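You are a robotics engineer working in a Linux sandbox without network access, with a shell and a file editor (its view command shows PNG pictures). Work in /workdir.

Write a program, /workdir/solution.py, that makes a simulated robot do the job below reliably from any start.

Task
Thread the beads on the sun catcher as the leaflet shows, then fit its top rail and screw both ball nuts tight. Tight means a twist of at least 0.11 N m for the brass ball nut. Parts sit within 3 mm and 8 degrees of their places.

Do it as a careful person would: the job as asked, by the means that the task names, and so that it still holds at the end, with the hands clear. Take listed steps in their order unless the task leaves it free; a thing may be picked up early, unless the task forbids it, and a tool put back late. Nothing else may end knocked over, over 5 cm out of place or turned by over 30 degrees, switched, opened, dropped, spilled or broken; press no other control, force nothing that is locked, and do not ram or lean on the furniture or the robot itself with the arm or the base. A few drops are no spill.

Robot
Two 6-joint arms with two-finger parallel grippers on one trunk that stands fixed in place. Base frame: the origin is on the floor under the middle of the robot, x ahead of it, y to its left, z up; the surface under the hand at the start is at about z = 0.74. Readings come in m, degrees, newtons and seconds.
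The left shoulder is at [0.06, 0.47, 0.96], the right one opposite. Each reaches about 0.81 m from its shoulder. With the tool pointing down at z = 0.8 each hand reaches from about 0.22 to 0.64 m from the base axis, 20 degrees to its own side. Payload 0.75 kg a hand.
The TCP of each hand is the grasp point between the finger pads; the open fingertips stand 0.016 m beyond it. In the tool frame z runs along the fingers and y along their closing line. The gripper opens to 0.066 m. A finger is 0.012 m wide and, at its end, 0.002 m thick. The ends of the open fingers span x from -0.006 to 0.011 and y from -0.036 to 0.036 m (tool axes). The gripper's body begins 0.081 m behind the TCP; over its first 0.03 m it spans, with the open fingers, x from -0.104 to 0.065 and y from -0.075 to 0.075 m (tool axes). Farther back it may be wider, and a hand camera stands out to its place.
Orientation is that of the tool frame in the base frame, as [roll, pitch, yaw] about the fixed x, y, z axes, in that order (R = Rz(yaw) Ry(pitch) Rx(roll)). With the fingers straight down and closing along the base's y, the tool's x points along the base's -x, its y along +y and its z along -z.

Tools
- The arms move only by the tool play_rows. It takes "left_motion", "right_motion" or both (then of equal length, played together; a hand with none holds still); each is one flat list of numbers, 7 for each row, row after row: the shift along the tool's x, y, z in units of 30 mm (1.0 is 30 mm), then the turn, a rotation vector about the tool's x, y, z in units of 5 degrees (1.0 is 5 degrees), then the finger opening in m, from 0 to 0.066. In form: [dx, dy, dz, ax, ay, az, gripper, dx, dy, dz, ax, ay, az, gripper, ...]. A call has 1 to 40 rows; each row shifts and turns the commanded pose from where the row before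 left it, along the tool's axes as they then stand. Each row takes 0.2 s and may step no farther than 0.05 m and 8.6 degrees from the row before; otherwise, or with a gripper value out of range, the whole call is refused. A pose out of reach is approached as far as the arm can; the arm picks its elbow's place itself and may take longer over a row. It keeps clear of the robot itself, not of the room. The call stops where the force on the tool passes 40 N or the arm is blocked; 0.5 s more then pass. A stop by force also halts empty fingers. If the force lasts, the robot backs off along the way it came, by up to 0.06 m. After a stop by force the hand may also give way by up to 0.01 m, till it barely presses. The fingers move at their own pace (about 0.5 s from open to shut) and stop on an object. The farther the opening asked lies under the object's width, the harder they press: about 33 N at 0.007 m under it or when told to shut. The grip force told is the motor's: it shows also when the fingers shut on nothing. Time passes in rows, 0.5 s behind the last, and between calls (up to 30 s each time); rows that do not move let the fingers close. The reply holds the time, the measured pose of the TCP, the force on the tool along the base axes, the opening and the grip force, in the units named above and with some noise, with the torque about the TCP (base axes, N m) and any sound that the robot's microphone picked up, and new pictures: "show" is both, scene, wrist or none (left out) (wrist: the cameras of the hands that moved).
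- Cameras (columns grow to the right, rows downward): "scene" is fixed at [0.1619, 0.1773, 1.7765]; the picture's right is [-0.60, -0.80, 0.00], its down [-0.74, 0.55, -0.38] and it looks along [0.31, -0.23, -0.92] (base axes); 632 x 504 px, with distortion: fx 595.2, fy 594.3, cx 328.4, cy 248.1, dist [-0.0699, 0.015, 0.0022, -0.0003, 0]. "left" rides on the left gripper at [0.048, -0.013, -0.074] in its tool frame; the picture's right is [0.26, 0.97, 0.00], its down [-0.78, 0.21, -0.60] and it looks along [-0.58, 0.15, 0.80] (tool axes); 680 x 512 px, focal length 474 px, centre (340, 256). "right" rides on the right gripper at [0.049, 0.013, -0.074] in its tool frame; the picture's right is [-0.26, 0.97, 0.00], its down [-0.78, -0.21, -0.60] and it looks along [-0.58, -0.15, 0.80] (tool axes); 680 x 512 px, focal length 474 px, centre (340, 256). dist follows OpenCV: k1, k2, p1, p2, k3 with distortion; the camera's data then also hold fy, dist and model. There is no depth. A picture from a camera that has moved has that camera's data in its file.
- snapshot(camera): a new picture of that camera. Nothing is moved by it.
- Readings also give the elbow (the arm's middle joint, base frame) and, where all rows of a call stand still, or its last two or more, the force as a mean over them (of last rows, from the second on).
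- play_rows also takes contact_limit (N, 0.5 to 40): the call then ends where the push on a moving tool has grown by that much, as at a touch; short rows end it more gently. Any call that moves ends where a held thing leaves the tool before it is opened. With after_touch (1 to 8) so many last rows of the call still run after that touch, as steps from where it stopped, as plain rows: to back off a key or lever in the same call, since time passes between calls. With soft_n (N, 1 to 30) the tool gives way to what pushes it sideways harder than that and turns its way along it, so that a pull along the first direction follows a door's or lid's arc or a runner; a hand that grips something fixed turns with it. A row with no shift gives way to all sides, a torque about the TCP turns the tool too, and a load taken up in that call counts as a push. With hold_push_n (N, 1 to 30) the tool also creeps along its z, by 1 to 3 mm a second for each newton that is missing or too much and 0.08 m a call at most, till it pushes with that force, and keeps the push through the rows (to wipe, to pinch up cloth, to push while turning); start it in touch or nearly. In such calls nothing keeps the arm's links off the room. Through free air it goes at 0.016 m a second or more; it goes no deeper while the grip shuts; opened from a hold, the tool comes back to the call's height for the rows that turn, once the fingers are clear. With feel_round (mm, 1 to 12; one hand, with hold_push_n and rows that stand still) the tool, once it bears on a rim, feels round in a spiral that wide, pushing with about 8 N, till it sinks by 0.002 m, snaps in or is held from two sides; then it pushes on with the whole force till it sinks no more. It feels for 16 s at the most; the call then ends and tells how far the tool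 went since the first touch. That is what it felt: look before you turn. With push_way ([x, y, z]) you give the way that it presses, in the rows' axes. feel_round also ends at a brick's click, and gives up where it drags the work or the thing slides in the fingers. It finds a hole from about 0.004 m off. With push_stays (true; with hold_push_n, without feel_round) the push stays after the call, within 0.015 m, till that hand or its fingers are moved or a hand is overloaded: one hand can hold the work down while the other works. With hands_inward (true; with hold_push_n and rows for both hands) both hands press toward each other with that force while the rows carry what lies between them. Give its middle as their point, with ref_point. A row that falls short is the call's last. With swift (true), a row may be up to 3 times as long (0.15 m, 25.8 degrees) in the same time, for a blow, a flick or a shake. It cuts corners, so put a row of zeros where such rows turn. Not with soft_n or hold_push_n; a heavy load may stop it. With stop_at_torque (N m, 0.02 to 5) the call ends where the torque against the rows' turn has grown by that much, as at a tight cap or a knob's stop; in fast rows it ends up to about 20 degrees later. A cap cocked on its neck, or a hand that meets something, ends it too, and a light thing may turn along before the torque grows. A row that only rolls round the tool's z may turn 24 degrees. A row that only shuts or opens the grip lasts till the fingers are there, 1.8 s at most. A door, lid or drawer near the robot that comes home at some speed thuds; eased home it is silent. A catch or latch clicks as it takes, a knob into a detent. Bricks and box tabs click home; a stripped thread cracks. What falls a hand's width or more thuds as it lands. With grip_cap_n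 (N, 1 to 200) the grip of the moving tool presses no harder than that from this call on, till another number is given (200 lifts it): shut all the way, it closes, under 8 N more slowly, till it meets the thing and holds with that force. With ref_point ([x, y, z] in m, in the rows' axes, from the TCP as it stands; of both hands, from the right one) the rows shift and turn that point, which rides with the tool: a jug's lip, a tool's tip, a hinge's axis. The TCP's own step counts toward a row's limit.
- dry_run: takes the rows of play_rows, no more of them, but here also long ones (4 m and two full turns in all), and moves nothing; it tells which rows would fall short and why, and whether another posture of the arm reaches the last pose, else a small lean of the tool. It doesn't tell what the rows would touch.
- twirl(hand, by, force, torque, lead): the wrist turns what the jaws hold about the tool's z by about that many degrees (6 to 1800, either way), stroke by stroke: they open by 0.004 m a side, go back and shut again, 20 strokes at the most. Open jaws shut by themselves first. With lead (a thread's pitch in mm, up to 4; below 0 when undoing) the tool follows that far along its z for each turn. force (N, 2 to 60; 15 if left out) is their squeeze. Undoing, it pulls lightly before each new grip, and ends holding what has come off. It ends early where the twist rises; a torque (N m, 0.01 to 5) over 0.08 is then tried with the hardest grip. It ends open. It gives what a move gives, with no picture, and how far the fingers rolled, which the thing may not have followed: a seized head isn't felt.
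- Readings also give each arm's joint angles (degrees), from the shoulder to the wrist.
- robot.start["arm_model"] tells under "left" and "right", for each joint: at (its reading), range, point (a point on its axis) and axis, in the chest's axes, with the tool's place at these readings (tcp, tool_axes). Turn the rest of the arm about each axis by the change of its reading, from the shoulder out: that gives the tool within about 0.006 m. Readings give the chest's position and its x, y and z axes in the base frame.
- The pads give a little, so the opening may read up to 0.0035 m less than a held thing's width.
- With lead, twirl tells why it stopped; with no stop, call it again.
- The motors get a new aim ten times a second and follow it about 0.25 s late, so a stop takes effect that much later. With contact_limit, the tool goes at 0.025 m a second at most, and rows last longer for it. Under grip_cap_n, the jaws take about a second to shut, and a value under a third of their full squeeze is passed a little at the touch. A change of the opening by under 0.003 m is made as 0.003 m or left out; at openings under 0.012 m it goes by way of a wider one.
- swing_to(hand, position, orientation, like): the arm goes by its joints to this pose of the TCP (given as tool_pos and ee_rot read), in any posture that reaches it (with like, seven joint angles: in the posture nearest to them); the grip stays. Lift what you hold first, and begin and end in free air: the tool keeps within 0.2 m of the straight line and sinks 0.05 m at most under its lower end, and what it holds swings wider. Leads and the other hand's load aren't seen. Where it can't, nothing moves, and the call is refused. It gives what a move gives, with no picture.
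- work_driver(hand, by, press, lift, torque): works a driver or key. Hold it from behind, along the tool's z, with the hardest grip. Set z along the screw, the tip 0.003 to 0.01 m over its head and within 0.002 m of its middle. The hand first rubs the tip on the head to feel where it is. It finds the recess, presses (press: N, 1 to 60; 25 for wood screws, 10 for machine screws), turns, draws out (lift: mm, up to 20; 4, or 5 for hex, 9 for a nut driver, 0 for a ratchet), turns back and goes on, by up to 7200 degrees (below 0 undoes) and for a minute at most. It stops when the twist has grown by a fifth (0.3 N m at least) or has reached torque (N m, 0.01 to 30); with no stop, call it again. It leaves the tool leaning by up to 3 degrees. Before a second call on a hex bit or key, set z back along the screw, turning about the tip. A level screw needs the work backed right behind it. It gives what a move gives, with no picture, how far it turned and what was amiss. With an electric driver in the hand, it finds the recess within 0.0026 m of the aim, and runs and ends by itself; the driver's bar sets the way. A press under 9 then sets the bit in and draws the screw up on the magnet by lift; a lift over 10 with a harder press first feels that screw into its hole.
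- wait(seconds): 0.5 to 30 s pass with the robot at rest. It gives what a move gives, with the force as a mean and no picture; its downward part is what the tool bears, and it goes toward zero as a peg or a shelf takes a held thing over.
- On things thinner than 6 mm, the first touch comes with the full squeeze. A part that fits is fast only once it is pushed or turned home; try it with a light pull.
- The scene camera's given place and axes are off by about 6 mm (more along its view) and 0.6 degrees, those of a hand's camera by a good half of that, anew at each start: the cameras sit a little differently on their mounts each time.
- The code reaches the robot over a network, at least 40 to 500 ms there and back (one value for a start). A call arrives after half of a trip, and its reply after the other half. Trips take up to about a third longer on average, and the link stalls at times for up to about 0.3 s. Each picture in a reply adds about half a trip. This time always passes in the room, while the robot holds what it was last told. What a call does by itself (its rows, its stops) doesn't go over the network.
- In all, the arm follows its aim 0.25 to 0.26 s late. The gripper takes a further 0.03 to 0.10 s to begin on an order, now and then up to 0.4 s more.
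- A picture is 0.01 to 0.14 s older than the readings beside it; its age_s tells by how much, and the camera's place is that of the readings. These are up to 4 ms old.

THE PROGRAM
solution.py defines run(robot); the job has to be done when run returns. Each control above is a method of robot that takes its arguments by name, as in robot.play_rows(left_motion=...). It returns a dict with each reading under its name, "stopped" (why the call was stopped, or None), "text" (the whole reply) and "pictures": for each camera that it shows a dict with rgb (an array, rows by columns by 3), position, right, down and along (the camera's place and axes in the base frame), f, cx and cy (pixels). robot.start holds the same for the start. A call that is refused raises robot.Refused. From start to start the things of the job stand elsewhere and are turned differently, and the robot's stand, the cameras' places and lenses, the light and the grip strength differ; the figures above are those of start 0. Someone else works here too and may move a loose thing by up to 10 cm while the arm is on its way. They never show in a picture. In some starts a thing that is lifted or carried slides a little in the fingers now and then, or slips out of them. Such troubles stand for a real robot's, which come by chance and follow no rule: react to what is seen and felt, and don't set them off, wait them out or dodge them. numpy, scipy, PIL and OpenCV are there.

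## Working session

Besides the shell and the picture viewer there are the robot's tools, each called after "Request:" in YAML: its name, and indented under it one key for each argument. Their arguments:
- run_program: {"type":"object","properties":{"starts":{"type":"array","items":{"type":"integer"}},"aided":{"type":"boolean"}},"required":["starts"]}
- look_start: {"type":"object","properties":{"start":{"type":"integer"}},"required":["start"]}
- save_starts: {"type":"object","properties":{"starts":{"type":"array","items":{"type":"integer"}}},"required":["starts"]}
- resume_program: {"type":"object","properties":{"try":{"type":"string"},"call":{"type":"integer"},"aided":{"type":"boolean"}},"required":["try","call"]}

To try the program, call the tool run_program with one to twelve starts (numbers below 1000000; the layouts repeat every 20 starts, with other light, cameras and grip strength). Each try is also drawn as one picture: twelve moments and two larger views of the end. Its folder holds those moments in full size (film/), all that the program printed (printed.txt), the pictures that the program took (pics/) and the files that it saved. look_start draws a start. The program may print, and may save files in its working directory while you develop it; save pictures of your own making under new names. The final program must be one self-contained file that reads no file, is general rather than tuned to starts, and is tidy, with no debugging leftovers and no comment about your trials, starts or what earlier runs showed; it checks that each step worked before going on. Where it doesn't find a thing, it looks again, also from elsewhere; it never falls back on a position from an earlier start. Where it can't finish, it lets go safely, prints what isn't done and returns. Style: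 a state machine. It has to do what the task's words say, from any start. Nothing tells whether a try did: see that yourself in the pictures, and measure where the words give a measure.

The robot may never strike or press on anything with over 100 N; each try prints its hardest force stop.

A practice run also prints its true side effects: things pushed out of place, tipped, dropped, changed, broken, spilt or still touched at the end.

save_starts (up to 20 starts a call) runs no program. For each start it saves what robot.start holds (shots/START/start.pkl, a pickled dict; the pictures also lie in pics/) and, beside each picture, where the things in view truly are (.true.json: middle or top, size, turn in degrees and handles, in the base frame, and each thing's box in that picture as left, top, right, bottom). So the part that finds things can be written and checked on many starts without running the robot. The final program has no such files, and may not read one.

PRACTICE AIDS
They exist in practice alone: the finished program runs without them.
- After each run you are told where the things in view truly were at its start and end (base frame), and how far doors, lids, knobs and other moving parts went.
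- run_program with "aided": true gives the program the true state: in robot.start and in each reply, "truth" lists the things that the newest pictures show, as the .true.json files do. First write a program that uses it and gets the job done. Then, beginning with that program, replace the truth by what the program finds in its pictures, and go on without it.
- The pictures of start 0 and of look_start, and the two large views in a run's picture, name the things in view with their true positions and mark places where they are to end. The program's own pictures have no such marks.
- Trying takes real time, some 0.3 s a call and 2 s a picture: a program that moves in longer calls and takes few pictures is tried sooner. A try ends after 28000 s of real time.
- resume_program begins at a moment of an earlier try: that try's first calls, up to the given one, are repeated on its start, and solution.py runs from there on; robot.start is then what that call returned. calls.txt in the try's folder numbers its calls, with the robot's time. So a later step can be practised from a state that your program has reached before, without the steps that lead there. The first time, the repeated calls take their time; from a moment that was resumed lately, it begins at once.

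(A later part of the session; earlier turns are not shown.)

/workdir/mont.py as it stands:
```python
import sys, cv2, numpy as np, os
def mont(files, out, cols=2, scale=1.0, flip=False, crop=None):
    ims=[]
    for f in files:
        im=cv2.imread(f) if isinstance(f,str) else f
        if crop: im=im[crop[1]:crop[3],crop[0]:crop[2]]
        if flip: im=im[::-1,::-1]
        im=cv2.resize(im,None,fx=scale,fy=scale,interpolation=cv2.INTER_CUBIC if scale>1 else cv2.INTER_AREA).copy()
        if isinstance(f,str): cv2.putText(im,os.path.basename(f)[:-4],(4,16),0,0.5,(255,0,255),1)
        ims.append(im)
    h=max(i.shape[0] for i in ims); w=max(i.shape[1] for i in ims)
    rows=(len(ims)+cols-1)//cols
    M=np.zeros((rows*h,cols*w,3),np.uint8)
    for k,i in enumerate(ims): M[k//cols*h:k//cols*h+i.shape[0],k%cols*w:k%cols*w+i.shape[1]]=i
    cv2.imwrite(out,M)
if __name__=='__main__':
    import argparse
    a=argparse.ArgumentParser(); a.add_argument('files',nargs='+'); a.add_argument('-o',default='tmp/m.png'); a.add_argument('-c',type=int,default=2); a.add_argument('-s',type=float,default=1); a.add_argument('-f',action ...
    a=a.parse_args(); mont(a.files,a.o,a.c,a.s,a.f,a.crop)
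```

```bash
cd /workdir; cat src/f_room.py src/g_plans.py
```

```text
# -------------------------------------------------------------------- room

def hand_pieces(opening):
    """The fingers, their knuckles, the camera and the gripper's body as convex pieces in the tool's axes."""
    knuckles = [slab((36, 44, 36), -64, 0) + [2 * MM, side * (opening / 2 + 26 * MM), 0] for side in (1, -1)]
    camera = slab((26, 60, 26), -80, 0) + [52 * MM, 0, 0]
    body = slab((169, 150, 150), -156, 0) - [19.5 * MM, 0, 0]
    return [finger.points for finger in finger_shape(opening, -50)] + knuckles + [camera, body]


@lru_cache(maxsize=None)
def hand_faces(opening):
    """The hand's corners and its pieces' face planes, with the room that the bulky pieces should keep."""
    hulls = [ConvexHull(piece) for piece in hand_pieces(opening)]
    extra = [0, 0, 4 * MM, 4 * MM, 4 * MM, 6 * MM]
    corners = np.vstack([np.c_[hull.points[hull.vertices], [room] * len(hull.vertices)] for hull, room in zip(hulls, extra)])
    return corners, [np.unique(hull.equations.round(6), axis=0) - [0, 0, 0, room] for hull, room in zip(hulls, extra)]


def clearance(tool, opening, balls):
    """How far a hand stays from some balls; its fingertips may come close to the table."""
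    corners, pieces = hand_faces(round(opening, 3))
    local = tool.into(balls[:, :3])
    gaps = [np.min(np.max(local @ faces[:, :3].T + faces[:, 3], axis=1) - balls[:, 3]) for faces in pieces]
    bulky = corners[corners[:, 3] > 0]
    return min(*gaps, np.min(tool.out(bulky[:, :3])[:, 2] - bulky[:, 3]) - FELT)


def gap_between(balls, others):
    return np.min(cdist(balls[:, :3], others[:, :3]) - balls[:, 3:] - others[:, 3])


class Room:
    """What is known of the things on the table."""

    TRAYS = ((0.168, 0.22), (0.24, 0.24))
    LEAFLET = (0.42, 0.32, 67)

    def __init__(self, calibration):
        self.calibration = calibration
        self.loose, self.mounted = [], []
        self.trays, self.leaflet, self.near_edge = [], None, None
        self.fixtures = np.zeros((0, 4))

    @property
    def frame(self):
        return self.calibration.frame

    def floor(self, point):
        inside = [np.all(abs(tray.into(point)[:2]) < np.array(size) / 2) for tray, size in self.trays]
        return FELT if any(inside) else TABLE

    def balls(self, without=None, frame=None, rods=RODS):
        """Everything on the table but one part, as balls."""
        frame = frame or self.frame
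        return np.vstack([self.fixtures, placed(frame_balls(rods), frame)]
                         + [placed(part.balls, frame @ part.pose) for part in self.mounted if part is not without]
                         + [placed(part.balls, part.pose) for part in self.loose if part is not without])

    def free_spots(self, arm, part):
        """Places for a part, on the table or in a tray, with room around them; the handiest for this arm first."""
        spots = level_grid((self.near_edge + 0.06, 0.6), (-0.5, 0.4), TABLE + 15 * MM, 0.015).reshape(-1, 3)
        balls = self.balls(part)
        room = np.min(cdist(spots, balls[:, :3]) - balls[:, 3], axis=1)
        reach = length((spots - arm.linkage.shoulder)[:, :2])
        cost = length(spots - part.pose.p) + 2 * abs(reach - 0.4) - 4 * np.minimum(room, 0.05)
        return [spots[k] for k in np.argsort(cost) if room[k] > 0.028 and 0.27 < reach[k] < 0.54]

    def hide_frame(self, view):
        for solid in FRAME:
            view.block(self.frame.out(solid.points), 4)
        for part in self.mounted:
            view.block((self.frame @ part.pose).out(part.points), 4)

    def hide_leaflet(self, view):
        width, height, slope = self.LEAFLET
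        top = height * np.array([np.cos(np.radians(slope)), 0, np.sin(np.radians(slope))])
        view.block(self.leaflet.out([np.add(corner, [0, side * width / 2, 0])
                                     for corner in ([0, 0, 0], top, [0.2, 0, 0]) for side in (1, -1)]))

    def find_fixtures(self, views):
        """Finds both trays, the leaflet and the table's near edge."""
        plan = Plan(views, TABLE + 6 * MM)
        pale = (plan.g > 1.035 * plan.r) & (plan.g > 0.6)
        y = plan.grid[..., 1] - self.frame.p[1]
        self.trays, sticks = [], []
        for size, side in zip(self.TRAYS, (1, -1)):
            for tray in plan.boxes(pale & (y * side > 0), np.subtract(size, 0.02), np.r_[-12:13, 78:103], 20 * MM):
                self.trays.append((tray, size))
                corners = tray.out((np.r_[size, 0] / 2 - [5 * MM, 5 * MM, -1.5 * MM]) * [[1, 1, 1], [1, -1, 1], [-1, -1, 1], [-1, 1, 1]])
                sticks += [balls_along(a, b, 5 * MM) for a, b in zip(corners, np.roll(corners, 1, axis=0))]
        printed = (plan.b > 1.1 * plan.r) | plan.walnut
        behind = plan.grid[..., 0] > max([tray.p[0] + size[0] / 2 for tray, size in self.trays], default=0) - 0.04
        width, height, slope = self.LEAFLET
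        strips = plan.boxes(printed & behind, (0.05, width), np.r_[-16:17], 30 * MM)
        if len(self.trays) < 2 or not strips:
            raise Trouble("the trays or the leaflet aren't to be seen")
        bright = plan.share(plan.g > 0.7)[:, abs(y[0]) < 0.35].sum(axis=1)
        rows = plan.grid[:, 0, 0]
        off_table = (bright < 0.5 * plan.seen[:, abs(y[0]) < 0.35].sum(axis=1) + 10) & (rows < self.frame.p[0])
        self.near_edge = np.max(rows[off_table], initial=rows[0])
        self.leaflet = Pose(strips[0].out([-0.025, 0, -6 * MM]), strips[0].R)
        for up in np.arange(0, height, 12 * MM):
            middle = turn_y(-slope) @ [up, 0, -10 * MM]
            sticks.append(balls_along(*self.leaflet.out([middle + [0, side * width / 2, 0] for side in (1, -1)]), 14 * MM))
        self.fixtures = np.vstack(sticks)

    def survey(self, views, least=0.3):
        """Replaces what is known of the loose parts wherever these views show the table."""
        for view in views:
            self.hide_frame(view)
        if self.leaflet is None:
            self.find_fixtures(views)
        for view in views:
            self.hide_leaflet(view)
        plan = Plan(views, TABLE + 13 * MM)
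        found = []
        if not any(part.kind == "rail" for part in self.mounted):
            rails = plan.boxes(plan.walnut, np.array(RAIL[:2]) * MM, np.arange(-90, 90, 2), 10 * MM)
            found += [Part("rail", pose) for pose in rails]
        paints = list(Plan.PAINTS)
        density = np.array([plan.density(paint) for paint in paints]) * (plan.grid[..., 0] > self.near_edge)
        while density.max() > least:
            k, i, j = np.unravel_index(np.argmax(density), density.shape)
            away = length(plan.grid - plan.grid[i, j])
            kind = paints[k]
            if kind == "gold":
                kind = "nut" if np.median(plan.hue[plan.painted(kind) & (away < 10 * MM)]) < 41.5 else "yellow"
            found.append(Part(kind, upright(plan.grid[i, j])))
            density[:, away < 17 * MM] = 0
            density[k, away < 20 * MM] = 0
        shown = plan.grid[plan.seen]
        self.loose = found + [part for part in self.loose if length(shown - part.pose.p).min() > 12 * MM]


# ------------------------------------------------------------------- plans

SAFE = 0.935  # A tool at this height clears the frame, also with a part in its fingers.
PAD = np.array([3.6, 0, 10]) * MM  # The middle of the finger pads, in the tool's axes.
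ROD_HOLD = ROD_TOP - 12  # The height at which the frame is carried by its middle rod, in mm.


class Grip(namedtuple("Grip", "azimuth tilt opening hold", defaults=(PAD,))):
    """A way to hold a thing: the tool's direction, the opening before it shuts, and the held point in its axes."""

    @property
    def axes(self):
        return pointing(self.azimuth, self.tilt)

    def at(self, point):
        return Pose(point - self.axes @ self.hold, self.axes)


def raised(pose, z=SAFE):
    return pose.shifted(UP * max(z - pose.p[2], 0))


def cheapest(options, extra=lambda option: 0.0):
    """The best of some (cost, option) pairs, where an extra cost is slow to reckon; (inf, None) if none will do."""
    best = np.inf, None
    for cost, option in sorted(options, key=lambda pair: pair[0]):
        if cost >= best[0]:
            break
        cost += extra(option)
        if cost < best[0]:
            best = cost, option
    return best


def strain(arm, poses, opening, balls):
    """A cost for a stretched arm and for little room around the hand; infinite where it won't do."""
    if any(arm.ease(pose) < 2 for pose in poses):
        return np.inf
    gap = np.inf
    for pose in poses:
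        gap = min(gap, clearance(pose, opening, balls))
        if gap < 0.5 * MM:
            return np.inf
    return 3 * max(0, 5 - gap / MM) ** 2 + max(0, 62 - arm.joints_for(poses[0])[2]) / 2


def grip_strain(arm, grip, point, balls):
    """The strain of coming to a point with a grip, and of leaving upward."""
    pose = grip.at(point)
    back = pose.backed(0.055)
    way = [pose, back, raised(back), raised(pose), pose.shifted(UP * 0.04), back.shifted(UP * 0.04)]
    return strain(arm, way, grip.opening, balls)


def best_grip(arm, point, width, tilt, balls, hold=PAD, azimuths=None):
    """The best grip at one tilt for a thing of this width, from any side or from the given ones."""
    bearing = arm.bearing(point)
    azimuths = bearing + np.arange(-150, 151, 10) if azimuths is None else azimuths
    grips = [(abs(wrap(azimuth - bearing)) / 5 + cost, Grip(azimuth, tilt, width + spare * MM, hold))
             for azimuth in azimuths for spare, cost in ((14, 0), (9, 12))]
    return cheapest(grips, lambda grip: grip_strain(arm, grip, point, balls))


def frame_path(start, goal):
    """Poses from one place of the frame to another; it begins to turn once it is under way."""
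    yaw = heading(start.R[:, 0])
    change = wrap(heading(goal.R[:, 0]) - yaw)
    count = int(max(length(goal.p - start.p) / 0.03, abs(change) / 10)) + 2
    return [upright(start.p + (goal.p - start.p) * share, yaw + change * max(0, (share - 0.25) / 0.75))
            for share in np.arange(1, count + 1) / count]


def base_gap(middles, yaw, balls):
    """How far the frame's base stays from some balls, seen from above, for one or more places."""
    offsets = (balls[:, :3] - np.reshape(middles, (-1, 1, 3))) @ turn_z(yaw)
    return np.min(length(np.maximum(abs(offsets[..., :2]) - np.array(BASE[:2]) * MM / 2, 0)) - balls[:, 3], axis=1)


Pick = namedtuple("Pick", "arm part grip")
Turn = namedtuple("Turn", "grip spot axes")
Carry = namedtuple("Carry", "arm grip goal lift")


class Planner:
    """Chooses grips and places. Each method returns (cost, choice), or (inf, None)."""

    def __init__(self, room, arms):
        self.room, self.arms = room, arms
        self.left, self.right = arms

    def any_grip(self, arm, part, balls=None, tilts=(20, 30, 10, 0, 40, -15, 48, -28)):
        """Some grip by which an arm can look at a part and take it."""
        balls = self.room.balls(part) if balls is None else balls
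        for rank, tilt in enumerate(tilts):
            cost, grip = best_grip(arm, part.pose.p, part.width, tilt, balls)
            if grip:
                return cost + 5 * rank, grip
        return np.inf, None

    def threading(self, arm, bead, x):
        """The grips, at one tilt, to take a standing bead and to bring it to the rod at x."""
        tip = self.room.frame.out([x * MM, 0, ROD_TOP * MM])
        at_bead, at_rod = self.room.balls(bead), self.room.balls(rods=[rod for rod in RODS if rod != x])
        options = []
        for tilt in range(10, 46, 5):
            if abs(tilt - 22) / 2 > cheapest(options)[0]:
                continue
            cost, over_rod = best_grip(arm, tip + UP * 5 * MM, bead.width, tilt, at_rod)
            if over_rod:
                more, grip = best_grip(arm, bead.pose.p, bead.width, tilt, at_bead)
                options.append((cost + more + abs(tilt - 22) / 2, (grip, over_rod)))
        return cheapest(options)

    def rail_grip(self, rail):
        yaw = heading(rail.pose.R[:, 0])
        balls, hold = self.room.balls(rail), np.array([3.6, 0, 12.3]) * MM
        options = [best_grip(self.right, rail.pose.p, rail.width, tilt, balls, hold, (yaw, yaw + 180))
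                   for tilt in (0, 10, -10, 20, -20)]
        return cheapest([(cost + 2 * abs(grip.tilt), grip) for cost, grip in options if grip])

    def nut_grip(self, nut):
        """An upright grip with the nut on the tool's axis, so that rolling the tool turns it."""
        return best_grip(self.right, nut.pose.p, nut.width, 0, self.room.balls(nut), np.array([0, 0, 8.2]) * MM)

    def setting_down(self, arm, part, tilt, rise, azimuths=None):
        """A free spot, and tool axes at a tilt, to set a part down whose middle ends rise above the floor."""
        balls = self.room.balls(part)
        options = []
        for rank, spot in enumerate(self.room.free_spots(arm, part)[:60]):
            if rank > cheapest(options)[0]:
                break
            point = np.r_[spot[:2], self.room.floor(spot) + rise]
            cost, grip = best_grip(arm, point, part.width, tilt, balls, azimuths=azimuths)
            options += [(cost + rank, (point, grip.axes))] if grip else []
        return cheapest(options)

    def standing_up(self, arm, part):
        """Takes a lying part at one tilt and sets it down at another, so that it stands."""
        balls, rise = self.room.balls(part), part.points[:, 2].max()
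        places = {}

        def place(tilt):
            if tilt not in places:
                places[tilt] = self.setting_down(arm, part, tilt, rise)
            return places[tilt]

        options = []
        for axis in (part.pose.axis, -part.pose.axis)[:1 if part.kind == "nut" else 2]:
            lean = angle_between(axis, UP)
            for first in (-32, -25, -15, 0, 15, 30, 40, 48):
                for sense in (1, -1):
                    last = int(np.clip(5 * round((first + sense * lean) / 5), -32, 50))
                    left = abs(lean - abs(last - first))
                    if left < 19:
                        azimuths = heading(axis * sense) + np.array([0, -8, 8])
                        options.append((left + max(abs(first - 9), abs(last - 9)) / 4, (first, last, azimuths)))
        best = np.inf, None
        for cost, (first, last, azimuths) in sorted(options, key=lambda pair: pair[0]):
            for rank, azimuth in enumerate(azimuths):
                more, grip = best_grip(arm, part.pose.p, part.width, first, balls, azimuths=[azimuth])
                total = cost + more + 15 * (rank > 0)
                if total < best[0] and total + place(last)[0] < best[0]:
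                    best = total + place(last)[0], Turn(grip, *place(last)[1])
        return best

    def moving(self, arm, part, handy):
        """Takes a part as it lies and sets it down, turned about the upright, where handy(part) costs least."""
        balls = self.room.balls(part)
        across = None if part.stands else heading(part.pose.axis) + np.array([0, 180, -15, 15, 165, 195])
        cost, grip = cheapest([(cost + abs(tilt - 10) / 4, grip) for tilt in range(-30, 46, 5) for cost, grip in
                               [best_grip(arm, part.pose.p, part.width, tilt, balls, azimuths=across)]])
        if not grip:
            return np.inf, None
        pose, rise = part.pose, part.pose.p[2] - self.room.floor(part.pose.p)
        options = []
        for spot in self.room.free_spots(arm, part)[:40:4]:
            point = np.r_[spot[:2], self.room.floor(spot) + rise]
            for azimuth in arm.bearing(point) + np.arange(-150, 151, 30):
                turned = grip._replace(azimuth=azimuth)
                if grip_strain(arm, turned, point, balls) < 30:
                    part.pose = Pose(point, turned.axes @ grip.axes.T @ pose.R)
                    options.append((handy(part)[0], Turn(grip, point, turned.axes)))
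                    part.pose = pose
            if cheapest(options)[0] < 60:
                break
        return cheapest(options)

    def reach_cost(self, middles, yaw):
        """How badly the arms have to stretch to work on the frame at some places."""
        def farthest(arm, xs):
            spots = np.reshape(middles, (-1, 1, 3)) + np.outer(xs, turn_z(yaw)[:, 0]) * MM
            return length((spots - arm.linkage.shoulder)[..., :2]).max(axis=1) / MM

        posts, rods = farthest(self.right, POSTS), farthest(self.left, RODS)
        cost = np.maximum(posts - 505, 0) ** 2 / 40 + np.maximum(rods - 640, 0) ** 2 / 50
        return np.where((posts < 562) & (rods < 700), cost, np.inf)

    def crowding(self, frame):
        """How hard the loose parts near the frame are to take with the frame at a place."""
        near = [part for part in self.room.loose if part.kind != "rail" and length(part.pose.p - frame.p) < 0.2]
        costs = [min(self.any_grip(arm, part, self.room.balls(part, frame))[0]
                     for arm in ([self.right] if part.kind == "nut" else self.arms)) for part in near]
        return sum(min(cost / 3, 150) for cost in costs)

    def carrying(self, goal):
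        """The arm, grip and lift to carry the frame to a goal."""
        start, others = self.room.frame, self.room.balls(frame=upright([0, 0, 0]))
        path = frame_path(start, goal)
        low, high = others[abs(others[:, 2] - TABLE) < 0.045], others[others[:, 2] > TABLE + 0.03]
        gaps = [min(base_gap(pose.p, heading(pose.R[:, 0]), balls)[0] for pose in path) for balls in (low, high)]
        if gaps[1] < 8 * MM:
            return np.inf, None
        lift = 0.014 if gaps[0] > 8 * MM else 0.042
        point, balls = start.p + UP * ROD_HOLD * MM, self.room.balls(rods=(RODS[0], RODS[2]))
        change = wrap(heading(goal.R[:, 0]) - heading(start.R[:, 0]))

        def effort(choice):
            arm, grip = choice
            way = [raised(pose @ start.inverse() @ grip.at(point), TABLE + ROD_HOLD * MM + lift + 0.045) for pose in path]
            return grip_strain(arm, grip, point, balls) + strain(arm, way, 0.0, others)

        choices = [(abs(tilt - 20) / 3 + max(abs(twist), abs(end)) / 5, (arm, Grip(arm.bearing(point) + twist, tilt, 0.022)))
                   for arm in self.arms for tilt in range(0, 46, 5) for twist in range(-100, 101, 10)
                   for end in [wrap(arm.bearing(point) + twist + change - arm.bearing(goal.p))]]
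        cost, choice = cheapest(choices, effort)
        return (cost + 20 * (lift > 0.02), Carry(*choice, goal, lift)) if choice else (np.inf, None)

    def frame_place(self):
        """A way to carry the frame to a free place where both arms can work on it."""
        start, others = self.room.frame, self.room.balls(frame=upright([0, 0, 0]))
        others = others[(abs(others[:, 2] - TABLE) < 0.04) & (abs(others[:, 1] + 0.06) < 0.3)]
        grid = level_grid((0.26, 0.5), (-0.2, 0.06), TABLE, 5 * MM).reshape(-1, 3)
        places = []
        for change in range(-110, 111, 5):
            yaw = heading(start.R[:, 0]) + change
            margins = grid[:, 0] - abs(turn_z(yaw)[0, :2]) @ BASE[:2] * MM / 2 - self.room.near_edge
            middles = grid[(self.reach_cost(grid, yaw) < np.inf) & (margins > 5 * MM)]
            margins = margins[(self.reach_cost(grid, yaw) < np.inf) & (margins > 5 * MM)]
            gaps = base_gap(middles, yaw, others)
            costs = (self.reach_cost(middles, yaw) + np.maximum(30 - gaps / MM, 0) ** 2 / 8 + abs(change) / 6
                     + np.maximum(35 - margins / MM, 0) ** 2 / 25 + 60 * length(middles - start.p))
            places += [(cost, middle, yaw) for cost, middle, gap in zip(costs, middles, gaps) if gap > 10 * MM]
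        tried, best = [], (np.inf, None)
        for cost, middle, yaw in sorted(places, key=lambda place: place[0]):
            if len(tried) == 25 or cost >= best[0]:
                break
            if all(length(middle - other) / 0.02 + abs(yaw - turned) / 20 > 1 for other, turned in tried):
                tried.append((middle, yaw))
                more, carry = self.carrying(upright(middle, yaw))
                if cost + more < best[0]:
                    best = cheapest([best, (cost + more + self.crowding(carry.goal), carry)])
        return best
```

```bash
cd /workdir; cat src/h_worker.py src/i_job.py; cat lib.py; cat e4.py
```

```text
# ------------------------------------------------------------------ skills

# Where each camera is aimed to see its side of the table: x, y and the tool's tilt.
SURVEY = {"left": ((0.28, 0.32, -20), (0.42, 0.32, -10), (0.56, 0.28, -5), (0.55, 0.1, -5), (0.4, 0.1, -10),
                   (0.27, 0.04, -15)),
          "right": ((0.28, -0.46, -20), (0.42, -0.46, -10), (0.56, -0.44, -5), (0.55, -0.25, -5), (0.4, -0.25, -10),
                    (0.27, -0.2, -15))}


class Worker:
    """Looking, taking and putting down. The pose of the held part is told in its tool's axes."""

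    def __init__(self, robot):
        self.link = Link(robot)
        self.left, self.right = self.arms = [Arm(self.link, side) for side in ("left", "right")]
        self.calibration = Calibration(self.arms)
        self.room = Room(self.calibration)
        self.planner = Planner(self.room, self.arms)
        self.arm, self.held = self.left, None

    def use(self, arm):
        """Makes an arm the working one, after parking the other."""
        if arm is not self.arm:
            self.park()
        self.arm = arm
        return arm

    def travel(self, *poses, **options):
        """Goes over the frame's top to the first pose, then on through the others."""
        detour = [raised(pose) for pose in (self.arm.tool, poses[0]) if pose.p[2] < SAFE - 5 * MM]
        self.arm.go(*detour, *poses, **options)

    def park(self):
        if length(self.arm.tool.p - self.arm.home.p) > 0.03:
            self.travel(self.arm.home, rest=0)

    def look_at(self, point, twist=0, tilt=0, distance=0.3):
        """A picture of a point, from the nearest pose to the wished one that the arm can take."""
        arm = self.arm
        wishes = [(abs(dt) / 10 + abs(dd) / 0.04 + abs(twist) * (1 - share) / 15, twist * share, tilt + dt, distance + dd)
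                  for share in (1, 0.6, 0.3, 0) for dt in range(-30, 41, 5) for dd in np.arange(0, 0.25, 0.02)]
        for _, turned, tilted, away in sorted(wishes):
            pose = arm.aimed_at(point, arm.bearing(point) + turned, tilted, away)
            if pose.p[2] > SAFE - 5 * MM and tilted < 40 and arm.ease(pose) > 3:
                self.travel(pose, rest=2, show="wrist", grip=None if self.held else arm.WIDE)
                return arm.look()
        raise Trouble(f"the {arm.side} camera can't be aimed at {point.round(2)}")

    def search_fingers(self):
        """Two pictures in which the fingertips were found, each at another opening."""
        arm, views = self.arm, []
        for opening, twist in ((0.05, 0), (0.025, 0), (0.04, 35), (0.03, -35), (0.045, -70)):
            arm.swing_to(Pose(arm.home.p, turn_z(twist) @ arm.home.R))
            arm.set_grip(opening, show="wrist")
            view = arm.look()
            views += [view] * self.calibration.see_fingers(view)
            if len(views) == 2:
                return views
        raise Trouble(f"the {arm.side} camera doesn't show the fingers")

    def search_frame(self, moved):
        for aside, twist in (((0, 0), 0), ((-0.06, 0), 25), ((0.06, 0), -25), ((0, 0.1), 0), ((0, -0.1), 0)):
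            view = self.look_at(self.room.frame.p + [*aside, 0.04], twist, 5, 0.38)
            if self.calibration.find_frame(view, moved):
                return view
        raise Trouble("the frame isn't to be seen")

    def circle_frame(self, stations):
        """Looks at the frame from some (twist, tilt, distance); returns the pictures that showed it."""
        views = (self.look_at(self.room.frame.p + UP * 0.07, *station) for station in stations)
        return [view for view in views if self.calibration.see_frame(view, (16, 10, 6, 4, 2.5, 2.5))]

    def inspect(self, part, grip):
        """Looks at a loose part from behind the pose that would take it; returns whether it is there."""
        self.travel(grip.at(part.pose.p).backed(0.055), grip=max(grip.opening, 0.045), rest=2, show="wrist")
        view = self.arm.look()
        self.room.hide_frame(view)
        if not part.locate(view, self.room.floor(part.pose.p)):
            return False
        self.room.loose = [other for other in self.room.loose
                           if other is part or length(other.pose.p - part.pose.p) > 15 * MM]
        return True

    def take(self, part, grip):
        """Takes a part that has just been inspected, and finds how it lies in the fingers."""
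        arm, floor = self.arm, self.room.floor(part.pose.p)
        over = UP * (part.pose.out(part.points)[:, 2].max() - part.pose.p[2] + 10 * MM)
        arm.go(grip.at(part.pose.p + over + UP * 0.02), grip=grip.opening, rest=0)
        for _ in range(3):
            arm.hover(grip.at(part.pose.p + over).p, 1.3 * MM)
            if not part.track(arm.look(), floor):
                raise Trouble(f"the {part} isn't where it was")
            miss = (arm.tool.out(grip.hold) - part.pose.p) @ turn_z(grip.azimuth)
            if abs(miss[0]) < 2 * MM and abs(miss[1]) < 1.5 * MM:
                break
        left = arm.sink(grip.at(part.pose.p).p[2], 3 * MM)
        note("grasp", str(part), grip[:3], "at", arm.tool.into(part.pose.p) / MM, "left", left / MM)  # DEV
        if left > 5 * MM:
            raise Trouble(f"the fingers don't get down around the {part}")
        in_hand = arm.tool.inverse() @ part.pose
        arm.set_grip(0.0, rest=5)
        self.room.loose.remove(part)
        self.held, part.pose = part, Pose(in_hand.p * [1, 0, 1], in_hand.R)
        if arm.shift(UP * 0.035, step=0.012, rest=1, show="wrist"):
            raise Trouble(f"the {part} didn't come up")
        self.see_held(arm.look())

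    def see_held(self, view):
        """Finds the held part's pose in the fingers, where it may have slid."""
        part = self.held
        if view.opening < part.width - 7 * MM:
            raise Trouble(f"the {part} isn't in the fingers")
        covariance = spread((5, 6, 5) if part.kind != "rail" else (2, 3, 1), (1.5, 0.3, 1.0), view.tool.R)
        fit, merit = part.fit([view], view.tool @ part.pose, covariance)
        if support(fit) < 0.65 or merit < 0:
            steps = [np.array([0, pitch, 0, x, 0, z]) for pitch in (0, -15, 15) for x in (0, -3, 3) for z in (0, -3, 3)]
            fit, _ = part.best_fit(view, [view.tool @ part.pose.nudged(step) for step in steps], covariance)
        note("held", str(part), round(view.opening / MM, 1), part.pose.step_to(view.tool.inverse() @ fit.pose), view.tool.into(fit.pose.p) / MM, fit.found, fit.expected, pose=fit.pose, kind=part.kind)  # DEV
        if support(fit, least=40) < 0.35:
            raise Trouble(f"the {part} isn't to be seen in the fingers")
        part.pose = view.tool.inverse() @ fit.pose
        view.block(fit.pose.out(part.points), 3)

    def put_down(self, spot, axes):
        """Sets the held part down at a spot with the tool at these axes."""
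        arm, part, floor = self.arm, self.held, self.room.floor(spot)

        def tool_pose():
            return Pose(part.resting(spot, axes @ part.pose.R, floor).p - axes @ part.pose.p, axes)

        self.travel(tool_pose().shifted(UP * 0.04), tool_pose().shifted(UP * 0.015), rest=1, show="wrist")
        self.see_held(arm.look())
        left = arm.sink(tool_pose().p[2] - 1 * MM, 3 * MM)
        note("put", str(part), "left", left / MM, "lean", angle_between(arm.tool.R @ part.pose.axis, UP))  # DEV
        part.pose = arm.tool @ part.pose
        self.let_go(part.width + 12 * MM)
        self.room.loose.append(part)
        arm.shift(UP * 0.02 - arm.tool.axis * 0.01, -arm.tool.axis * 0.03, rest=1)

    def let_go(self, opening):
        self.arm.set_grip(opening, rest=4)
        self.held = None


class Sighting:
    """The frame's pose as one arm sees it from close by, which is truer for that arm than the calibration's."""

    def __init__(self, room):
        self.room, self.pose = room, room.frame
        self.covariance = spread((0.25, 0.25, 0.8), (2.0, 2.0, 0.7))

    def update(self, view, loose=0.0):
        """Fits the frame; loose (mm) allows for a push since the last picture. Returns whether it was found."""
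        for part in self.room.mounted:
            view.block((self.pose @ part.pose).out(part.points), 3)
        covariance = self.covariance + spread(0.08 + 0.4 * loose, 0.25 + loose)
        fit = fit_shape([view], FRAME, self.pose, covariance, (14, 8, 5, 3, 2.5))
        note("frame", self.room.frame.step_to(fit.pose), fit.found, fit.expected, pose=fit.pose)  # DEV
        if support(fit, slice(1, None), 25) < 0.5:
            return False
        self.pose, self.covariance = fit.pose, np.linalg.inv(np.linalg.inv(covariance) + fit.info)
        return True

    def point(self, x, z):
        return self.pose.out([x * MM, 0, z * MM])


# --------------------------------------------------------------------- job

BEAD = 19.8  # The height that a bead takes up on its rod, in mm.


class Job(Worker):
    """The state machine. Each state is a method that returns the next state."""

    def calibrate(self):
        finger_views, frame_views = [], []
        for arm in self.arms[::-1]:
            self.arm = arm
            finger_views += self.search_fingers()
        for arm in self.arms:
            self.use(arm)
            frame_views.append(self.search_frame(moved=not frame_views))
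            frame_views += self.circle_frame(((35, 5, 0.27), (40, 30, 0.25), (0, 35, 0.36), (-40, 30, 0.25),
                                              (-35, 5, 0.27), (0, -10, 0.36), (0, 15, 0.22)))
        self.calibration.refine(finger_views, frame_views)
        note("calibrated", len(frame_views), self.calibration.place, self.left.errors, self.right.errors)  # DEV

    def survey(self):
        views = []
        for arm in sorted(self.arms, key=lambda arm: arm is not self.arm):
            self.use(arm)
            views += [self.look_at(np.array([x, y, TABLE]), 0, tilt, 0.34) for x, y, tilt in SURVEY[arm.side]]
        self.room.survey(views)
        note("surveyed", len(self.room.loose), [str(p) for p in self.room.loose if p.kind in ("nut", "rail")])  # DEV

    def shift_frame(self, goal, grip, lift):
        """Carries the frame by its middle rod to a new place."""
        arm, sighting = self.arm, Sighting(self.room)
        start = self.room.frame
        height = ROD_TOP - 12
        self.travel(grip.at(sighting.point(0, height)).backed(0.06), grip=grip.opening, rest=2, show="wrist")
        if not sighting.update(arm.look()):
            raise Trouble("the frame isn't where it was")
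        arm.go(grip.at(sighting.point(0, height + 40)), rest=0)
        arm.hover(grip.at(sighting.point(0, height + 20)).p, 1.2 * MM)
        sighting.update(arm.look())
        arm.sink(grip.at(sighting.point(0, height)).p[2])
        taken = arm.tool
        note("rod at", taken.into(sighting.point(0, height)) / MM)  # DEV
        arm.set_grip(0.0, rest=5)
        end = goal @ start.inverse() @ taken
        arm.shift(UP * (lift + 0.01), step=0.006, rest=1, show="wrist")
        note("lifted", (arm.tool.p - taken.p) / MM, arm.opening)  # DEV
        sag = UP * 0.008
        arm.go(end.shifted(UP * lift + sag), step=0.008, rest=2, show="wrist")
        note("carried", (arm.tool.p - end.p) / MM, arm.opening)  # DEV
        left = arm.sink(end.p[2] - 2 * MM, 10 * MM)
        note("set down", left / MM)  # DEV
        self.calibration.put_frame(arm.tool @ taken.inverse() @ start, 5, 6)
        self.let_go(0.03)
        arm.shift(UP * 0.03, step=0.012)

    def thread(self, x, grip):
        """Threads the held bead on the rod at x."""
        arm, bead, sighting = self.arm, self.held, Sighting(self.room)

        def tool_over(height):
            axes = pointing(grip.azimuth, grip.tilt)
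            return Pose(sighting.point(x, ROD_TOP + height) - axes @ bead.pose.out([0, 0, -BEAD / 2 * MM]), axes)

        def look(loose=0.0):
            view = arm.look()
            self.see_held(view)
            if not sighting.update(view, loose):
                raise Trouble("the frame isn't where it was")
            return (view.tool @ bead.pose).into(sighting.point(x, ROD_TOP))

        self.travel(tool_over(26).backed(0.05), rest=2, show="wrist")
        look()
        arm.go(tool_over(26), rest=0)
        for _ in range(8):
            arm.hover(sighting.point(x, ROD_TOP + 6) - arm.tool.R @ bead.pose.out([0, 0, -BEAD / 2 * MM]), 0.8 * MM)
            look()
            mouth = arm.tool.out(bead.pose.out([0, 0, -BEAD / 2 * MM]))
            miss = mouth - sighting.point(x, ROD_TOP)
            note("over", miss / MM @ turn_z(grip.azimuth), "lean", angle_between(arm.tool.R @ bead.pose.axis, UP))  # DEV
            if length(miss[:2]) > 1.1 * MM:
                continue
            left = arm.sink(arm.tool.p[2] - miss[2] - 11 * MM, 3 * MM)
            tip = look(1.0)
            note("in", left / MM, tip / MM)  # DEV
            if length(tip[:2]) < 3 * MM and tip[2] > (5 - BEAD / 2) * MM:
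                break
            arm.shift(UP * 0.03, step=0.012)
        else:
            raise Trouble(f"the {bead} doesn't go on its rod")
        self.let_go(bead.width + 10 * MM)
        count = sum(abs(part.pose.p[0] - x * MM) < MM for part in self.room.mounted)
        bead.pose = upright([x * MM, 0, (BASE[2] + BEAD * (count + 0.5)) * MM])
        self.room.mounted.append(bead)
        arm.shift(UP * 0.03, step=0.015)


def run(robot):
    Job(robot).work()
import glob, pickle, os, sys, time
for _f in sorted(glob.glob('/workdir/src/[a-z]_*.py')): exec(compile(open(_f).read(), _f, 'exec'))
from mont import mont
VERBOSE=[False]
def note(tag,*what,**data):
    if VERBOSE[0]: print(tag,*what)
np.set_printoptions(suppress=True, linewidth=200, precision=2)
class FakeRobot:
    Refused = KeyError
    def __init__(self, start): self.start = start
def overlay(view, items, scale=2, crop=None):
    im = cv2.resize(view.rgb[..., ::-1], None, fx=scale, fy=scale, interpolation=cv2.INTER_CUBIC).copy()
    bl = cv2.resize(view.blocked, None, fx=scale, fy=scale, interpolation=cv2.INTER_NEAREST)
    cv2.drawContours(im, cv2.findContours(bl, cv2.RETR_LIST, cv2.CHAIN_APPROX_NONE)[0], -1, (0, 0, 200), 1)
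    for shape, pose in items:
        o = outline_of(view, shape, pose, 4)
        if not len(o.piece): continue
        e, w = find_edges(view, shape, o, 2.5)
        for u, ee, ww in zip(o.pixels, e, w):
            cv2.circle(im, tuple(int(v) for v in ((u + .5) * scale - .5) * 4), 5, (0, 255, 0) if ww > 0 and length(u - ee) < 1.3 else (255, 0, 255), -1, cv2.LINE_AA, 2)
    if crop is not None:
        (x, y), r = crop; x = int(np.clip(x, r, 680 - r)); y = int(np.clip(y, r, 512 - r))
        im = im[(y - r) * scale:(y + r) * scale, (x - r) * scale:(x + r) * scale]
    return im[::-1, ::-1]
class Run:
    def __init__(self, name):
        self.dir = sorted(glob.glob(f'/workdir/runs/{name}'))[-1]
        self.log = pickle.load(open(self.dir + '/log.pkl', 'rb'))
        self.link = Link(FakeRobot(self.log[0]['reply']))
        self.arms = [Arm(self.link, 'left'), Arm(self.link, 'right')]
        self.cal = Calibration(self.arms)
    def at(self, i, state=None):
        self.link.reply = r = self.log[i]['reply']
        st = self.log[i if state is None else state].get('state')
        if st:
            for a in self.arms: a.errors = st['errors'][a.side]
            self.cal.place = st['place']
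        return r
    def view(self, i, state=None, side=None):
        r = dict(self.at(i, state)); side = side or [k for k in r['pictures'] if k != 'scene'][0]
        r['pictures'] = {side: dict(r['pictures'][side], rgb=cv2.imread(self.file(i, side))[..., ::-1])}
        self.link.reply = r
        return self.arms[side == 'right'].look()
    def file(self, i, side):
        return sorted(glob.glob(f'{self.dir}/pics/*_{side}.png'), key=lambda f: int(os.path.basename(f).split('_')[0]))[sum(side in e['reply']['pictures'] for e in self.log[:i])]
    def noted(self, tag):
        return [(i, n[1], n[2]) for i, e in enumerate(self.log) for n in e['notes'] if n[0] == tag]
def unplain(x): return Pose(x[1], x[2])
def joint_log(R, arm):
    """per call: (index, commanded joints, measured joints)"""
    out = []; R.at(0); cmd = arm.reading
    for i, e in enumerate(R.log):
        R.at(i)
        if e['control'] == 'swing_to' and e['args']['hand'] == arm.side:
            cmd = Pose(np.array(e['args']['position']), Rotation.from_euler('xyz', e['args']['orientation'], True).as_matrix())
        elif e['args'].get(arm.side + '_motion'):
            for row in np.reshape(e['args'][arm.side + '_motion'], (-1, 7)):
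                cmd = Pose(cmd.out(row[:3] * .03), cmd.R @ turn(row[3:6] * 5))
            if e['reply']['stopped']: cmd = arm.reading
        else: continue
        out.append((i, arm.linkage.inverse(cmd), arm.joints))
    return out
def torques(arm):
    q = arm.joints; P = arm.linkage.forward(q); F = np.array(arm.read('contact_force')); M = np.array(arm.read('moment'))
    t = []
    for k in range(6):
        s = P.step_to(arm.linkage.forward(q + np.eye(6)[k] * .01)) / np.radians(.01)
        t.append(np.radians(s[:3]) @ M + s[3:] * MM @ F)
    return np.array(t)
def work(self):
    self.calibrate(); self.survey()
    room=self.room
    arm=self.use(self.right)
    f=room.frame; p=f.out([0,0,.12])
    grips=[(c+abs(t-25)/2,g) for t in range(10,45,5) for c,g in self.grips_around(arm,p,0.008,t)]
    balls=room.balls(rods=(-40,40))
    g,c=cheapest(grips,lambda g:self.grip_strain(arm,g,p,balls)); note('frame grip',g,c)
    self.shift_frame(upright([*eval(FLAGS['goal'])[:2],TABLE],eval(FLAGS['goal'])[2]),g,0.036)
    for arm in self.arms[::-1]:
        self.use(arm); self.search_frame(arm is self.right); self.circle_frame(((30,20,.25),(-30,20,.25)))
        note('frame now',self.calibration.place,truth('frame'))
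    for layer in PATTERN[:2]:
      for x,kind in zip(RODS,layer):
        opts=[]
        for part in room.loose:
            if part.kind!=kind: continue
            arm=self.left if part.pose.p[1]>room.frame.p[1] else self.right
            tip=room.frame.out([x*MM,0,ROD_TOP*MM]); B=room.balls(rods=[r for r in RODS if r!=x])
            for t in (15,20,25,30,35):
                g1,c1=self.choose_grip(arm,part,self.grips_around(arm,part.pose.p,part.width,t))
                g2,c2=cheapest(self.grips_around(arm,tip,part.width,t),lambda g:self.grip_strain(arm,g,tip,B))
                opts.append((c1+c2+abs(t-22)/2,(arm,part,g1,g2)))
        (arm,part,g1,g2),c=cheapest(opts,lambda o:0); note('plan',arm.side,str(part),g1[:3],g2[:3],c)
        self.use(arm)
        if not self.inspect(part,g1): note('not there'); room.loose.remove(part); continue
        if not part.stands: note('lies'); continue
        self.take(part,g1); self.thread(x,g2)
    self.look_at(room.frame.p+UP*.07,0,30,.25)
    self.park()
Job.work=work
```

```bash
cd /workdir; cat src/dev.py; cat t9.py; cat t10.py; cat t7.py; cat mont.py; ls runs; ls runs/015_start0 | head -20; cat runs/015_start0/notes.txt | tail -30
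```

```text
import pickle, sys, time, traceback, copy
np.set_printoptions(suppress=True, linewidth=200, precision=2)
LOG, JOB, NOTES = [], [], open('notes.txt', 'w')
def strip(reply):
    r = dict(reply); r["pictures"] = {k: {a: b for a, b in v.items() if a != "rgb"} for k, v in (reply.get("pictures") or {}).items()}
    return r
def state():
    if not JOB or not hasattr(JOB[0], "calibration"): return None
    c = JOB[0].calibration
    return dict(errors={a.side: a.errors.copy() for a in c.arms}, place=c.place.copy())
_call = Link.call
def call(self, control, **arguments):
    LOG[-1]["state"] = state()
    stack = [f.name for f in traceback.extract_stack()[:-1] if f.filename.endswith("solution.py")]
    try: reply = _call(self, control, **arguments)
    except Trouble as t:
        print("REFUSED", t); raise
    LOG.append(dict(control=control, args=arguments, reply=strip(reply), stack=stack, notes=[]))
    if reply.get("stopped"): note("stopped", reply["stopped"])
    return reply
Link.call = call
def note(tag, *what, **data):
    LOG[-1]["notes"].append((tag, what, data))
    print(f"[{len(LOG) - 1} {LOG[-1]['reply']['clock']:.0f}s]", tag, *[np.round(w, 2) if isinstance(w, (float, np.floating)) else w for w in what], file=NOTES, flush=True)
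def truth(name):
    return [t for t in LOG[-1]["reply"].get("truth", []) if name in t["name"]]
_init = Job.__init__
def init(self, robot):
    JOB.append(self); _init(self, robot)
Job.__init__ = init
_run = run
def run(robot):
    LOG.append(dict(control="start", args={}, reply=strip(robot.start), stack=[], notes=[]))
    t0 = time.process_time()
    try: _run(robot)
    except Exception: traceback.print_exc(file=sys.stdout)
    LOG[-1]["state"] = state()
    print("cpu", round(time.process_time() - t0), "calls", len(LOG))
    def plain(x):
        if isinstance(x, Pose): return ("Pose", x.p, x.R)
        if isinstance(x, dict): return {k: plain(v) for k, v in x.items()}
        if isinstance(x, (list, tuple)): return [plain(v) for v in x]
        return x
    pickle.dump(plain(LOG), open("log.pkl", "wb"))
from lib import *
ROOMS=pickle.load(open('tmp/rooms.pkl','rb'))
def load(name):
    R=Run(name); R.at(len(R.log)-1); d=ROOMS[name]; room=Room(R.cal)
    room.loose=[Part(k,Pose(*p)) for k,p in d['loose']]; room.trays=[(Pose(*t),s) for t,s in d['trays']]; room.leaflet=Pose(*d['leaflet']); room.near_edge=d['edge']; room.fixtures=d['fixtures']
    return R,room
if __name__=='__main__':
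  for name in ROOMS:
    R,room=load(name); L,Rr=R.arms
    others=np.vstack([room.fixtures]+[placed(p.balls,p.pose) for p in room.loose]); others=others[others[:,2]<.79]
    best=[]
    def rr(f):
        return max(length((f.out([x*MM,0,0])-Rr.linkage.shoulder)[:2]) for x in POSTS), max(length((f.out([x*MM,0,0])-L.linkage.shoulder)[:2]) for x in RODS)
    for x in np.arange(.24,.5,.01):
        for y in np.arange(-.2,.06,.01):
            for yaw in range(-90,90,10):
                f=upright([x,y,TABLE],yaw); a,b=rr(f)
                if a>.58 or b>.74: continue
                d=abs(f.into(others[:,:3])[:,:2])-[.11,.035]
                gap=np.min(length(np.maximum(d,0))-others[:,3])
                edge=x-abs(f.R[0,0])*.11-abs(f.R[0,1])*.035-room.near_edge
                if gap>.015 and edge>.015: best.append((max(a-.53,b-.66),x,y,yaw,a,b,gap))
    print(name[4:],'edge %.2f'%room.near_edge,'now',room.calibration.place.round(),np.round(rr(room.frame),3),'best',np.round(min(best),3) if best else None, L.linkage.shoulder)
from t9 import *
for name in ROOMS:
    R,room=load(name); P=Planner(room,R.arms)
    room.loose=[p for p in room.loose if any(p.kind in t['name'] and length(t['centre'][:2]-p.pose.p[:2])<.012 for t in ROOMS[name]['truth']) or p.kind in('nut','rail')]
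    for p in room.loose: p.pose=p.resting(p.pose.p,p.pose.R,room.floor(p.pose.p))
    t0=time.time(); c,k=P.frame_place(); t1=time.time()-t0
    if not k: print(name,'NO PLACE'); continue
    was=R.cal.place.copy(); R.cal.put_frame(k.goal,1,1)
    t0=time.time()
    worst=sorted((round(min(min(P.threading(a,p,x)[0] for x in (RODS if 0 else (0,))) for a in R.arms),0),p.kind) for p in room.loose if p.kind not in('nut','rail'))[-2:]
    t2=time.time()-t0
    rail=[P.rail_grip(p) for p in room.loose if p.kind=='rail'][0]
    print(name[9:],was.round(),'->',R.cal.place.round(),k.arm.side,round(k.grip.azimuth-k.arm.bearing(k.goal.p)),k.grip.tilt,k.lift,'cost %.0f reach %.0f'%(c,P.reach_cost(k.goal.p,heading(k.goal.R[:,0]))[0]),'%.1fs'%t1,[(float(a),b) for a,b in worst],'%.1fs'%t2,'rail',round(rail[0]),rail[1] and rail[1].tilt)
from lib import *
from collections import Counter
ims=[]
runs=[f'011_start{s}' for s in (0,1,3,4,6,7,9)]+[f'012_start{s}' for s in (2,5,8,10,11,12,13,14,15,16,17,18)]
ROOMS={}
for name in runs:
    R=Run(name)
    V=[R.view(i) for i,_,_ in R.noted('survey')]
    T={}
    for e in R.log:
        for t in e['reply'].get('truth',[]): T[t['name'],tuple(np.round(t['centre'][:2],2))]=t
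    room=Room(R.cal); t0=time.time()
    try: room.survey(V)
    except Trouble as t: print(name,t,len(room.trays)); continue
    t0=time.time()-t0
    ft=[t for t in T.values() if 'frame' in t['name']][0]
    dyaw=wrap(R.cal.place[2]-ft['yaw'],180); g=lambda c: turn_z(dyaw)@(np.array(c)-ft['centre'])+np.r_[room.frame.p[:2],.812]
    errs=[];bad=[]
    for p in room.loose:
        d,t=min(((length((g(t['centre'])-p.pose.p)[:2]),k) for k,t in T.items() if p.kind in t['name']),default=(9,0)); errs.append(d/MM)
        if .008<d<.05 or (d>.008 and p.kind not in('nut','rail')): bad.append((p.kind,p.pose.p[:2].round(3),round(d/MM),np.round(getattr(p,'score',0),2)))
    print(name[4:],len(room.loose),'edge %.3f leaf'%room.near_edge,room.leaflet.p[:2].round(3),round(heading(room.leaflet.R[:,0])),[round(heading(t.R[:,0])) for t,_ in room.trays],'err %.1f'%np.median(errs),'min %.2f'%min(p.score[0] for p in room.loose if p.kind!='rail'),'nut',[round(float(p.score[1]),1) for p in room.loose if p.kind=='nut'],'rest',room.rest.round(2),'yel',np.min([p.score[1:] for p in room.loose if p.kind=='yellow'],0).round(2),bad,'%.1fs'%t0)
    ROOMS[name]=dict(loose=[(p.kind,tuple(p.pose)) for p in room.loose],trays=[(tuple(t),s) for t,s in room.trays],leaflet=tuple(room.leaflet),edge=room.near_edge,fixtures=room.fixtures,place=R.cal.place,truth=[dict(t,centre=g(t['centre'])) for t in T.values()])
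    P=Plan([R.view(i) for i,_,_ in R.noted('survey')],.748)
    im=(np.clip((np.stack([P.r,P.g,P.b],-1)*P.shown[...,None]).sum(0)/np.maximum(P.shown.sum(0),1)[...,None]*[.8,.7,.55],0,1)*255).astype(np.uint8)[...,::-1].copy()
    px=lambda p:(int(round((p[1]+.66)/.002)),int(round((p[0]-.14)/.002)))
    for b in room.fixtures[::3]:
        if b[2]<.75: cv2.circle(im,px(b),0,(255,0,255),-1)
    cv2.line(im,px((room.near_edge,-.6)),px((room.near_edge,.5)),(255,0,0),1)
    for p in room.loose: cv2.circle(im,px(p.pose.p),9,(0,0,0),1)
    ims.append(im[::-1,::-1])
pickle.dump(ROOMS,open('tmp/rooms.pkl','wb'))
mont(ims[7:],'tmp/m.png',3,.85)
import sys, cv2, numpy as np, os
def mont(files, out, cols=2, scale=1.0, flip=False, crop=None):
    ims=[]
    for f in files:
        im=cv2.imread(f) if isinstance(f,str) else f
        if crop: im=im[crop[1]:crop[3],crop[0]:crop[2]]
        if flip: im=im[::-1,::-1]
        im=cv2.resize(im,None,fx=scale,fy=scale,interpolation=cv2.INTER_CUBIC if scale>1 else cv2.INTER_AREA).copy()
        if isinstance(f,str): cv2.putText(im,os.path.basename(f)[:-4],(4,16),0,0.5,(255,0,255),1)
        ims.append(im)
    h=max(i.shape[0] for i in ims); w=max(i.shape[1] for i in ims)
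    rows=(len(ims)+cols-1)//cols
    M=np.zeros((rows*h,cols*w,3),np.uint8)
    for k,i in enumerate(ims): M[k//cols*h:k//cols*h+i.shape[0],k%cols*w:k%cols*w+i.shape[1]]=i
    cv2.imwrite(out,M)
if __name__=='__main__':
    import argparse
    a=argparse.ArgumentParser(); a.add_argument('files',nargs='+'); a.add_argument('-o',default='tmp/m.png'); a.add_argument('-c',type=int,default=2); a.add_argument('-s',type=float,default=1); a.add_argument('-f',action='store_true'); a.add_argument('--crop',type=int,nargs=4)
    a=a.parse_args(); mont(a.files,a.o,a.c,a.s,a.f,a.crop)
002_start0
003_start13
004_start13
004_start19
004_start8
005_start12
006_start0
006_start11
006_start16
006_start4
007_start2
007_start7
008_start2
009_start2
010_start12
010_start2
011_start0
011_start1
011_start2
011_start3
011_start4
011_start5
011_start6
011_start7
011_start8
011_start9
012_start10
012_start11
012_start12
012_start13
012_start14
012_start15
012_start16
012_start17
012_start18
012_start2
012_start5
012_start8
013_start0
014_start0
015_start0
calls.txt
film
film.png
log.pkl
notes.txt
pics
printed.txt
solution.py
[25 59s] calibrated 16 [580.75 -67.34 -93.37] [-0.41  0.41 -0.8   0.24  3.6  -2.61  3.84  0.38 -1.83  0.29  0.34  0.33  2.83 -0.15  1.14] [ 1.8   0.25 -0.57 -3.56 -1.2   6.33 -3.84 -0.37 -2.36 -0.38 -0.16 -0.11 -1.95  0.06 -0.85]
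[38 89s] surveyed 18 ['rail', 'nut', 'nut']
[39 95s] frame grip Grip(azimuth=np.float64(37.711915581572825), tilt=30, opening=0.022, hold=array([0.  , 0.  , 0.01])) 6.79
[40 99s] frame [-0.03 -0.01 -0.08 -0.59 -0.38 -0.08] [23. 63. 46. 33. 62.  0.  1.  0.] [27. 72. 59. 39. 81.  0.  1.  0.]
[45 107s] hover 4 [-0.2   0.2  -2.14]
[46 108s] frame [-0.08  0.08 -0.05 -0.74 -0.33 -0.13] [35. 62. 59. 35. 78.  0.  0.  0.] [37. 73. 84. 61. 86.  0.  0.  0.]
[48 111s] rod at [ 4.5  -0.01 10.07]
[50 116s] lifted [-6.03 -5.49  9.7 ] 0.0
[51 121s] carried [-0.59 -5.73 23.78] 0.0
[53 124s] set down 11.36
```

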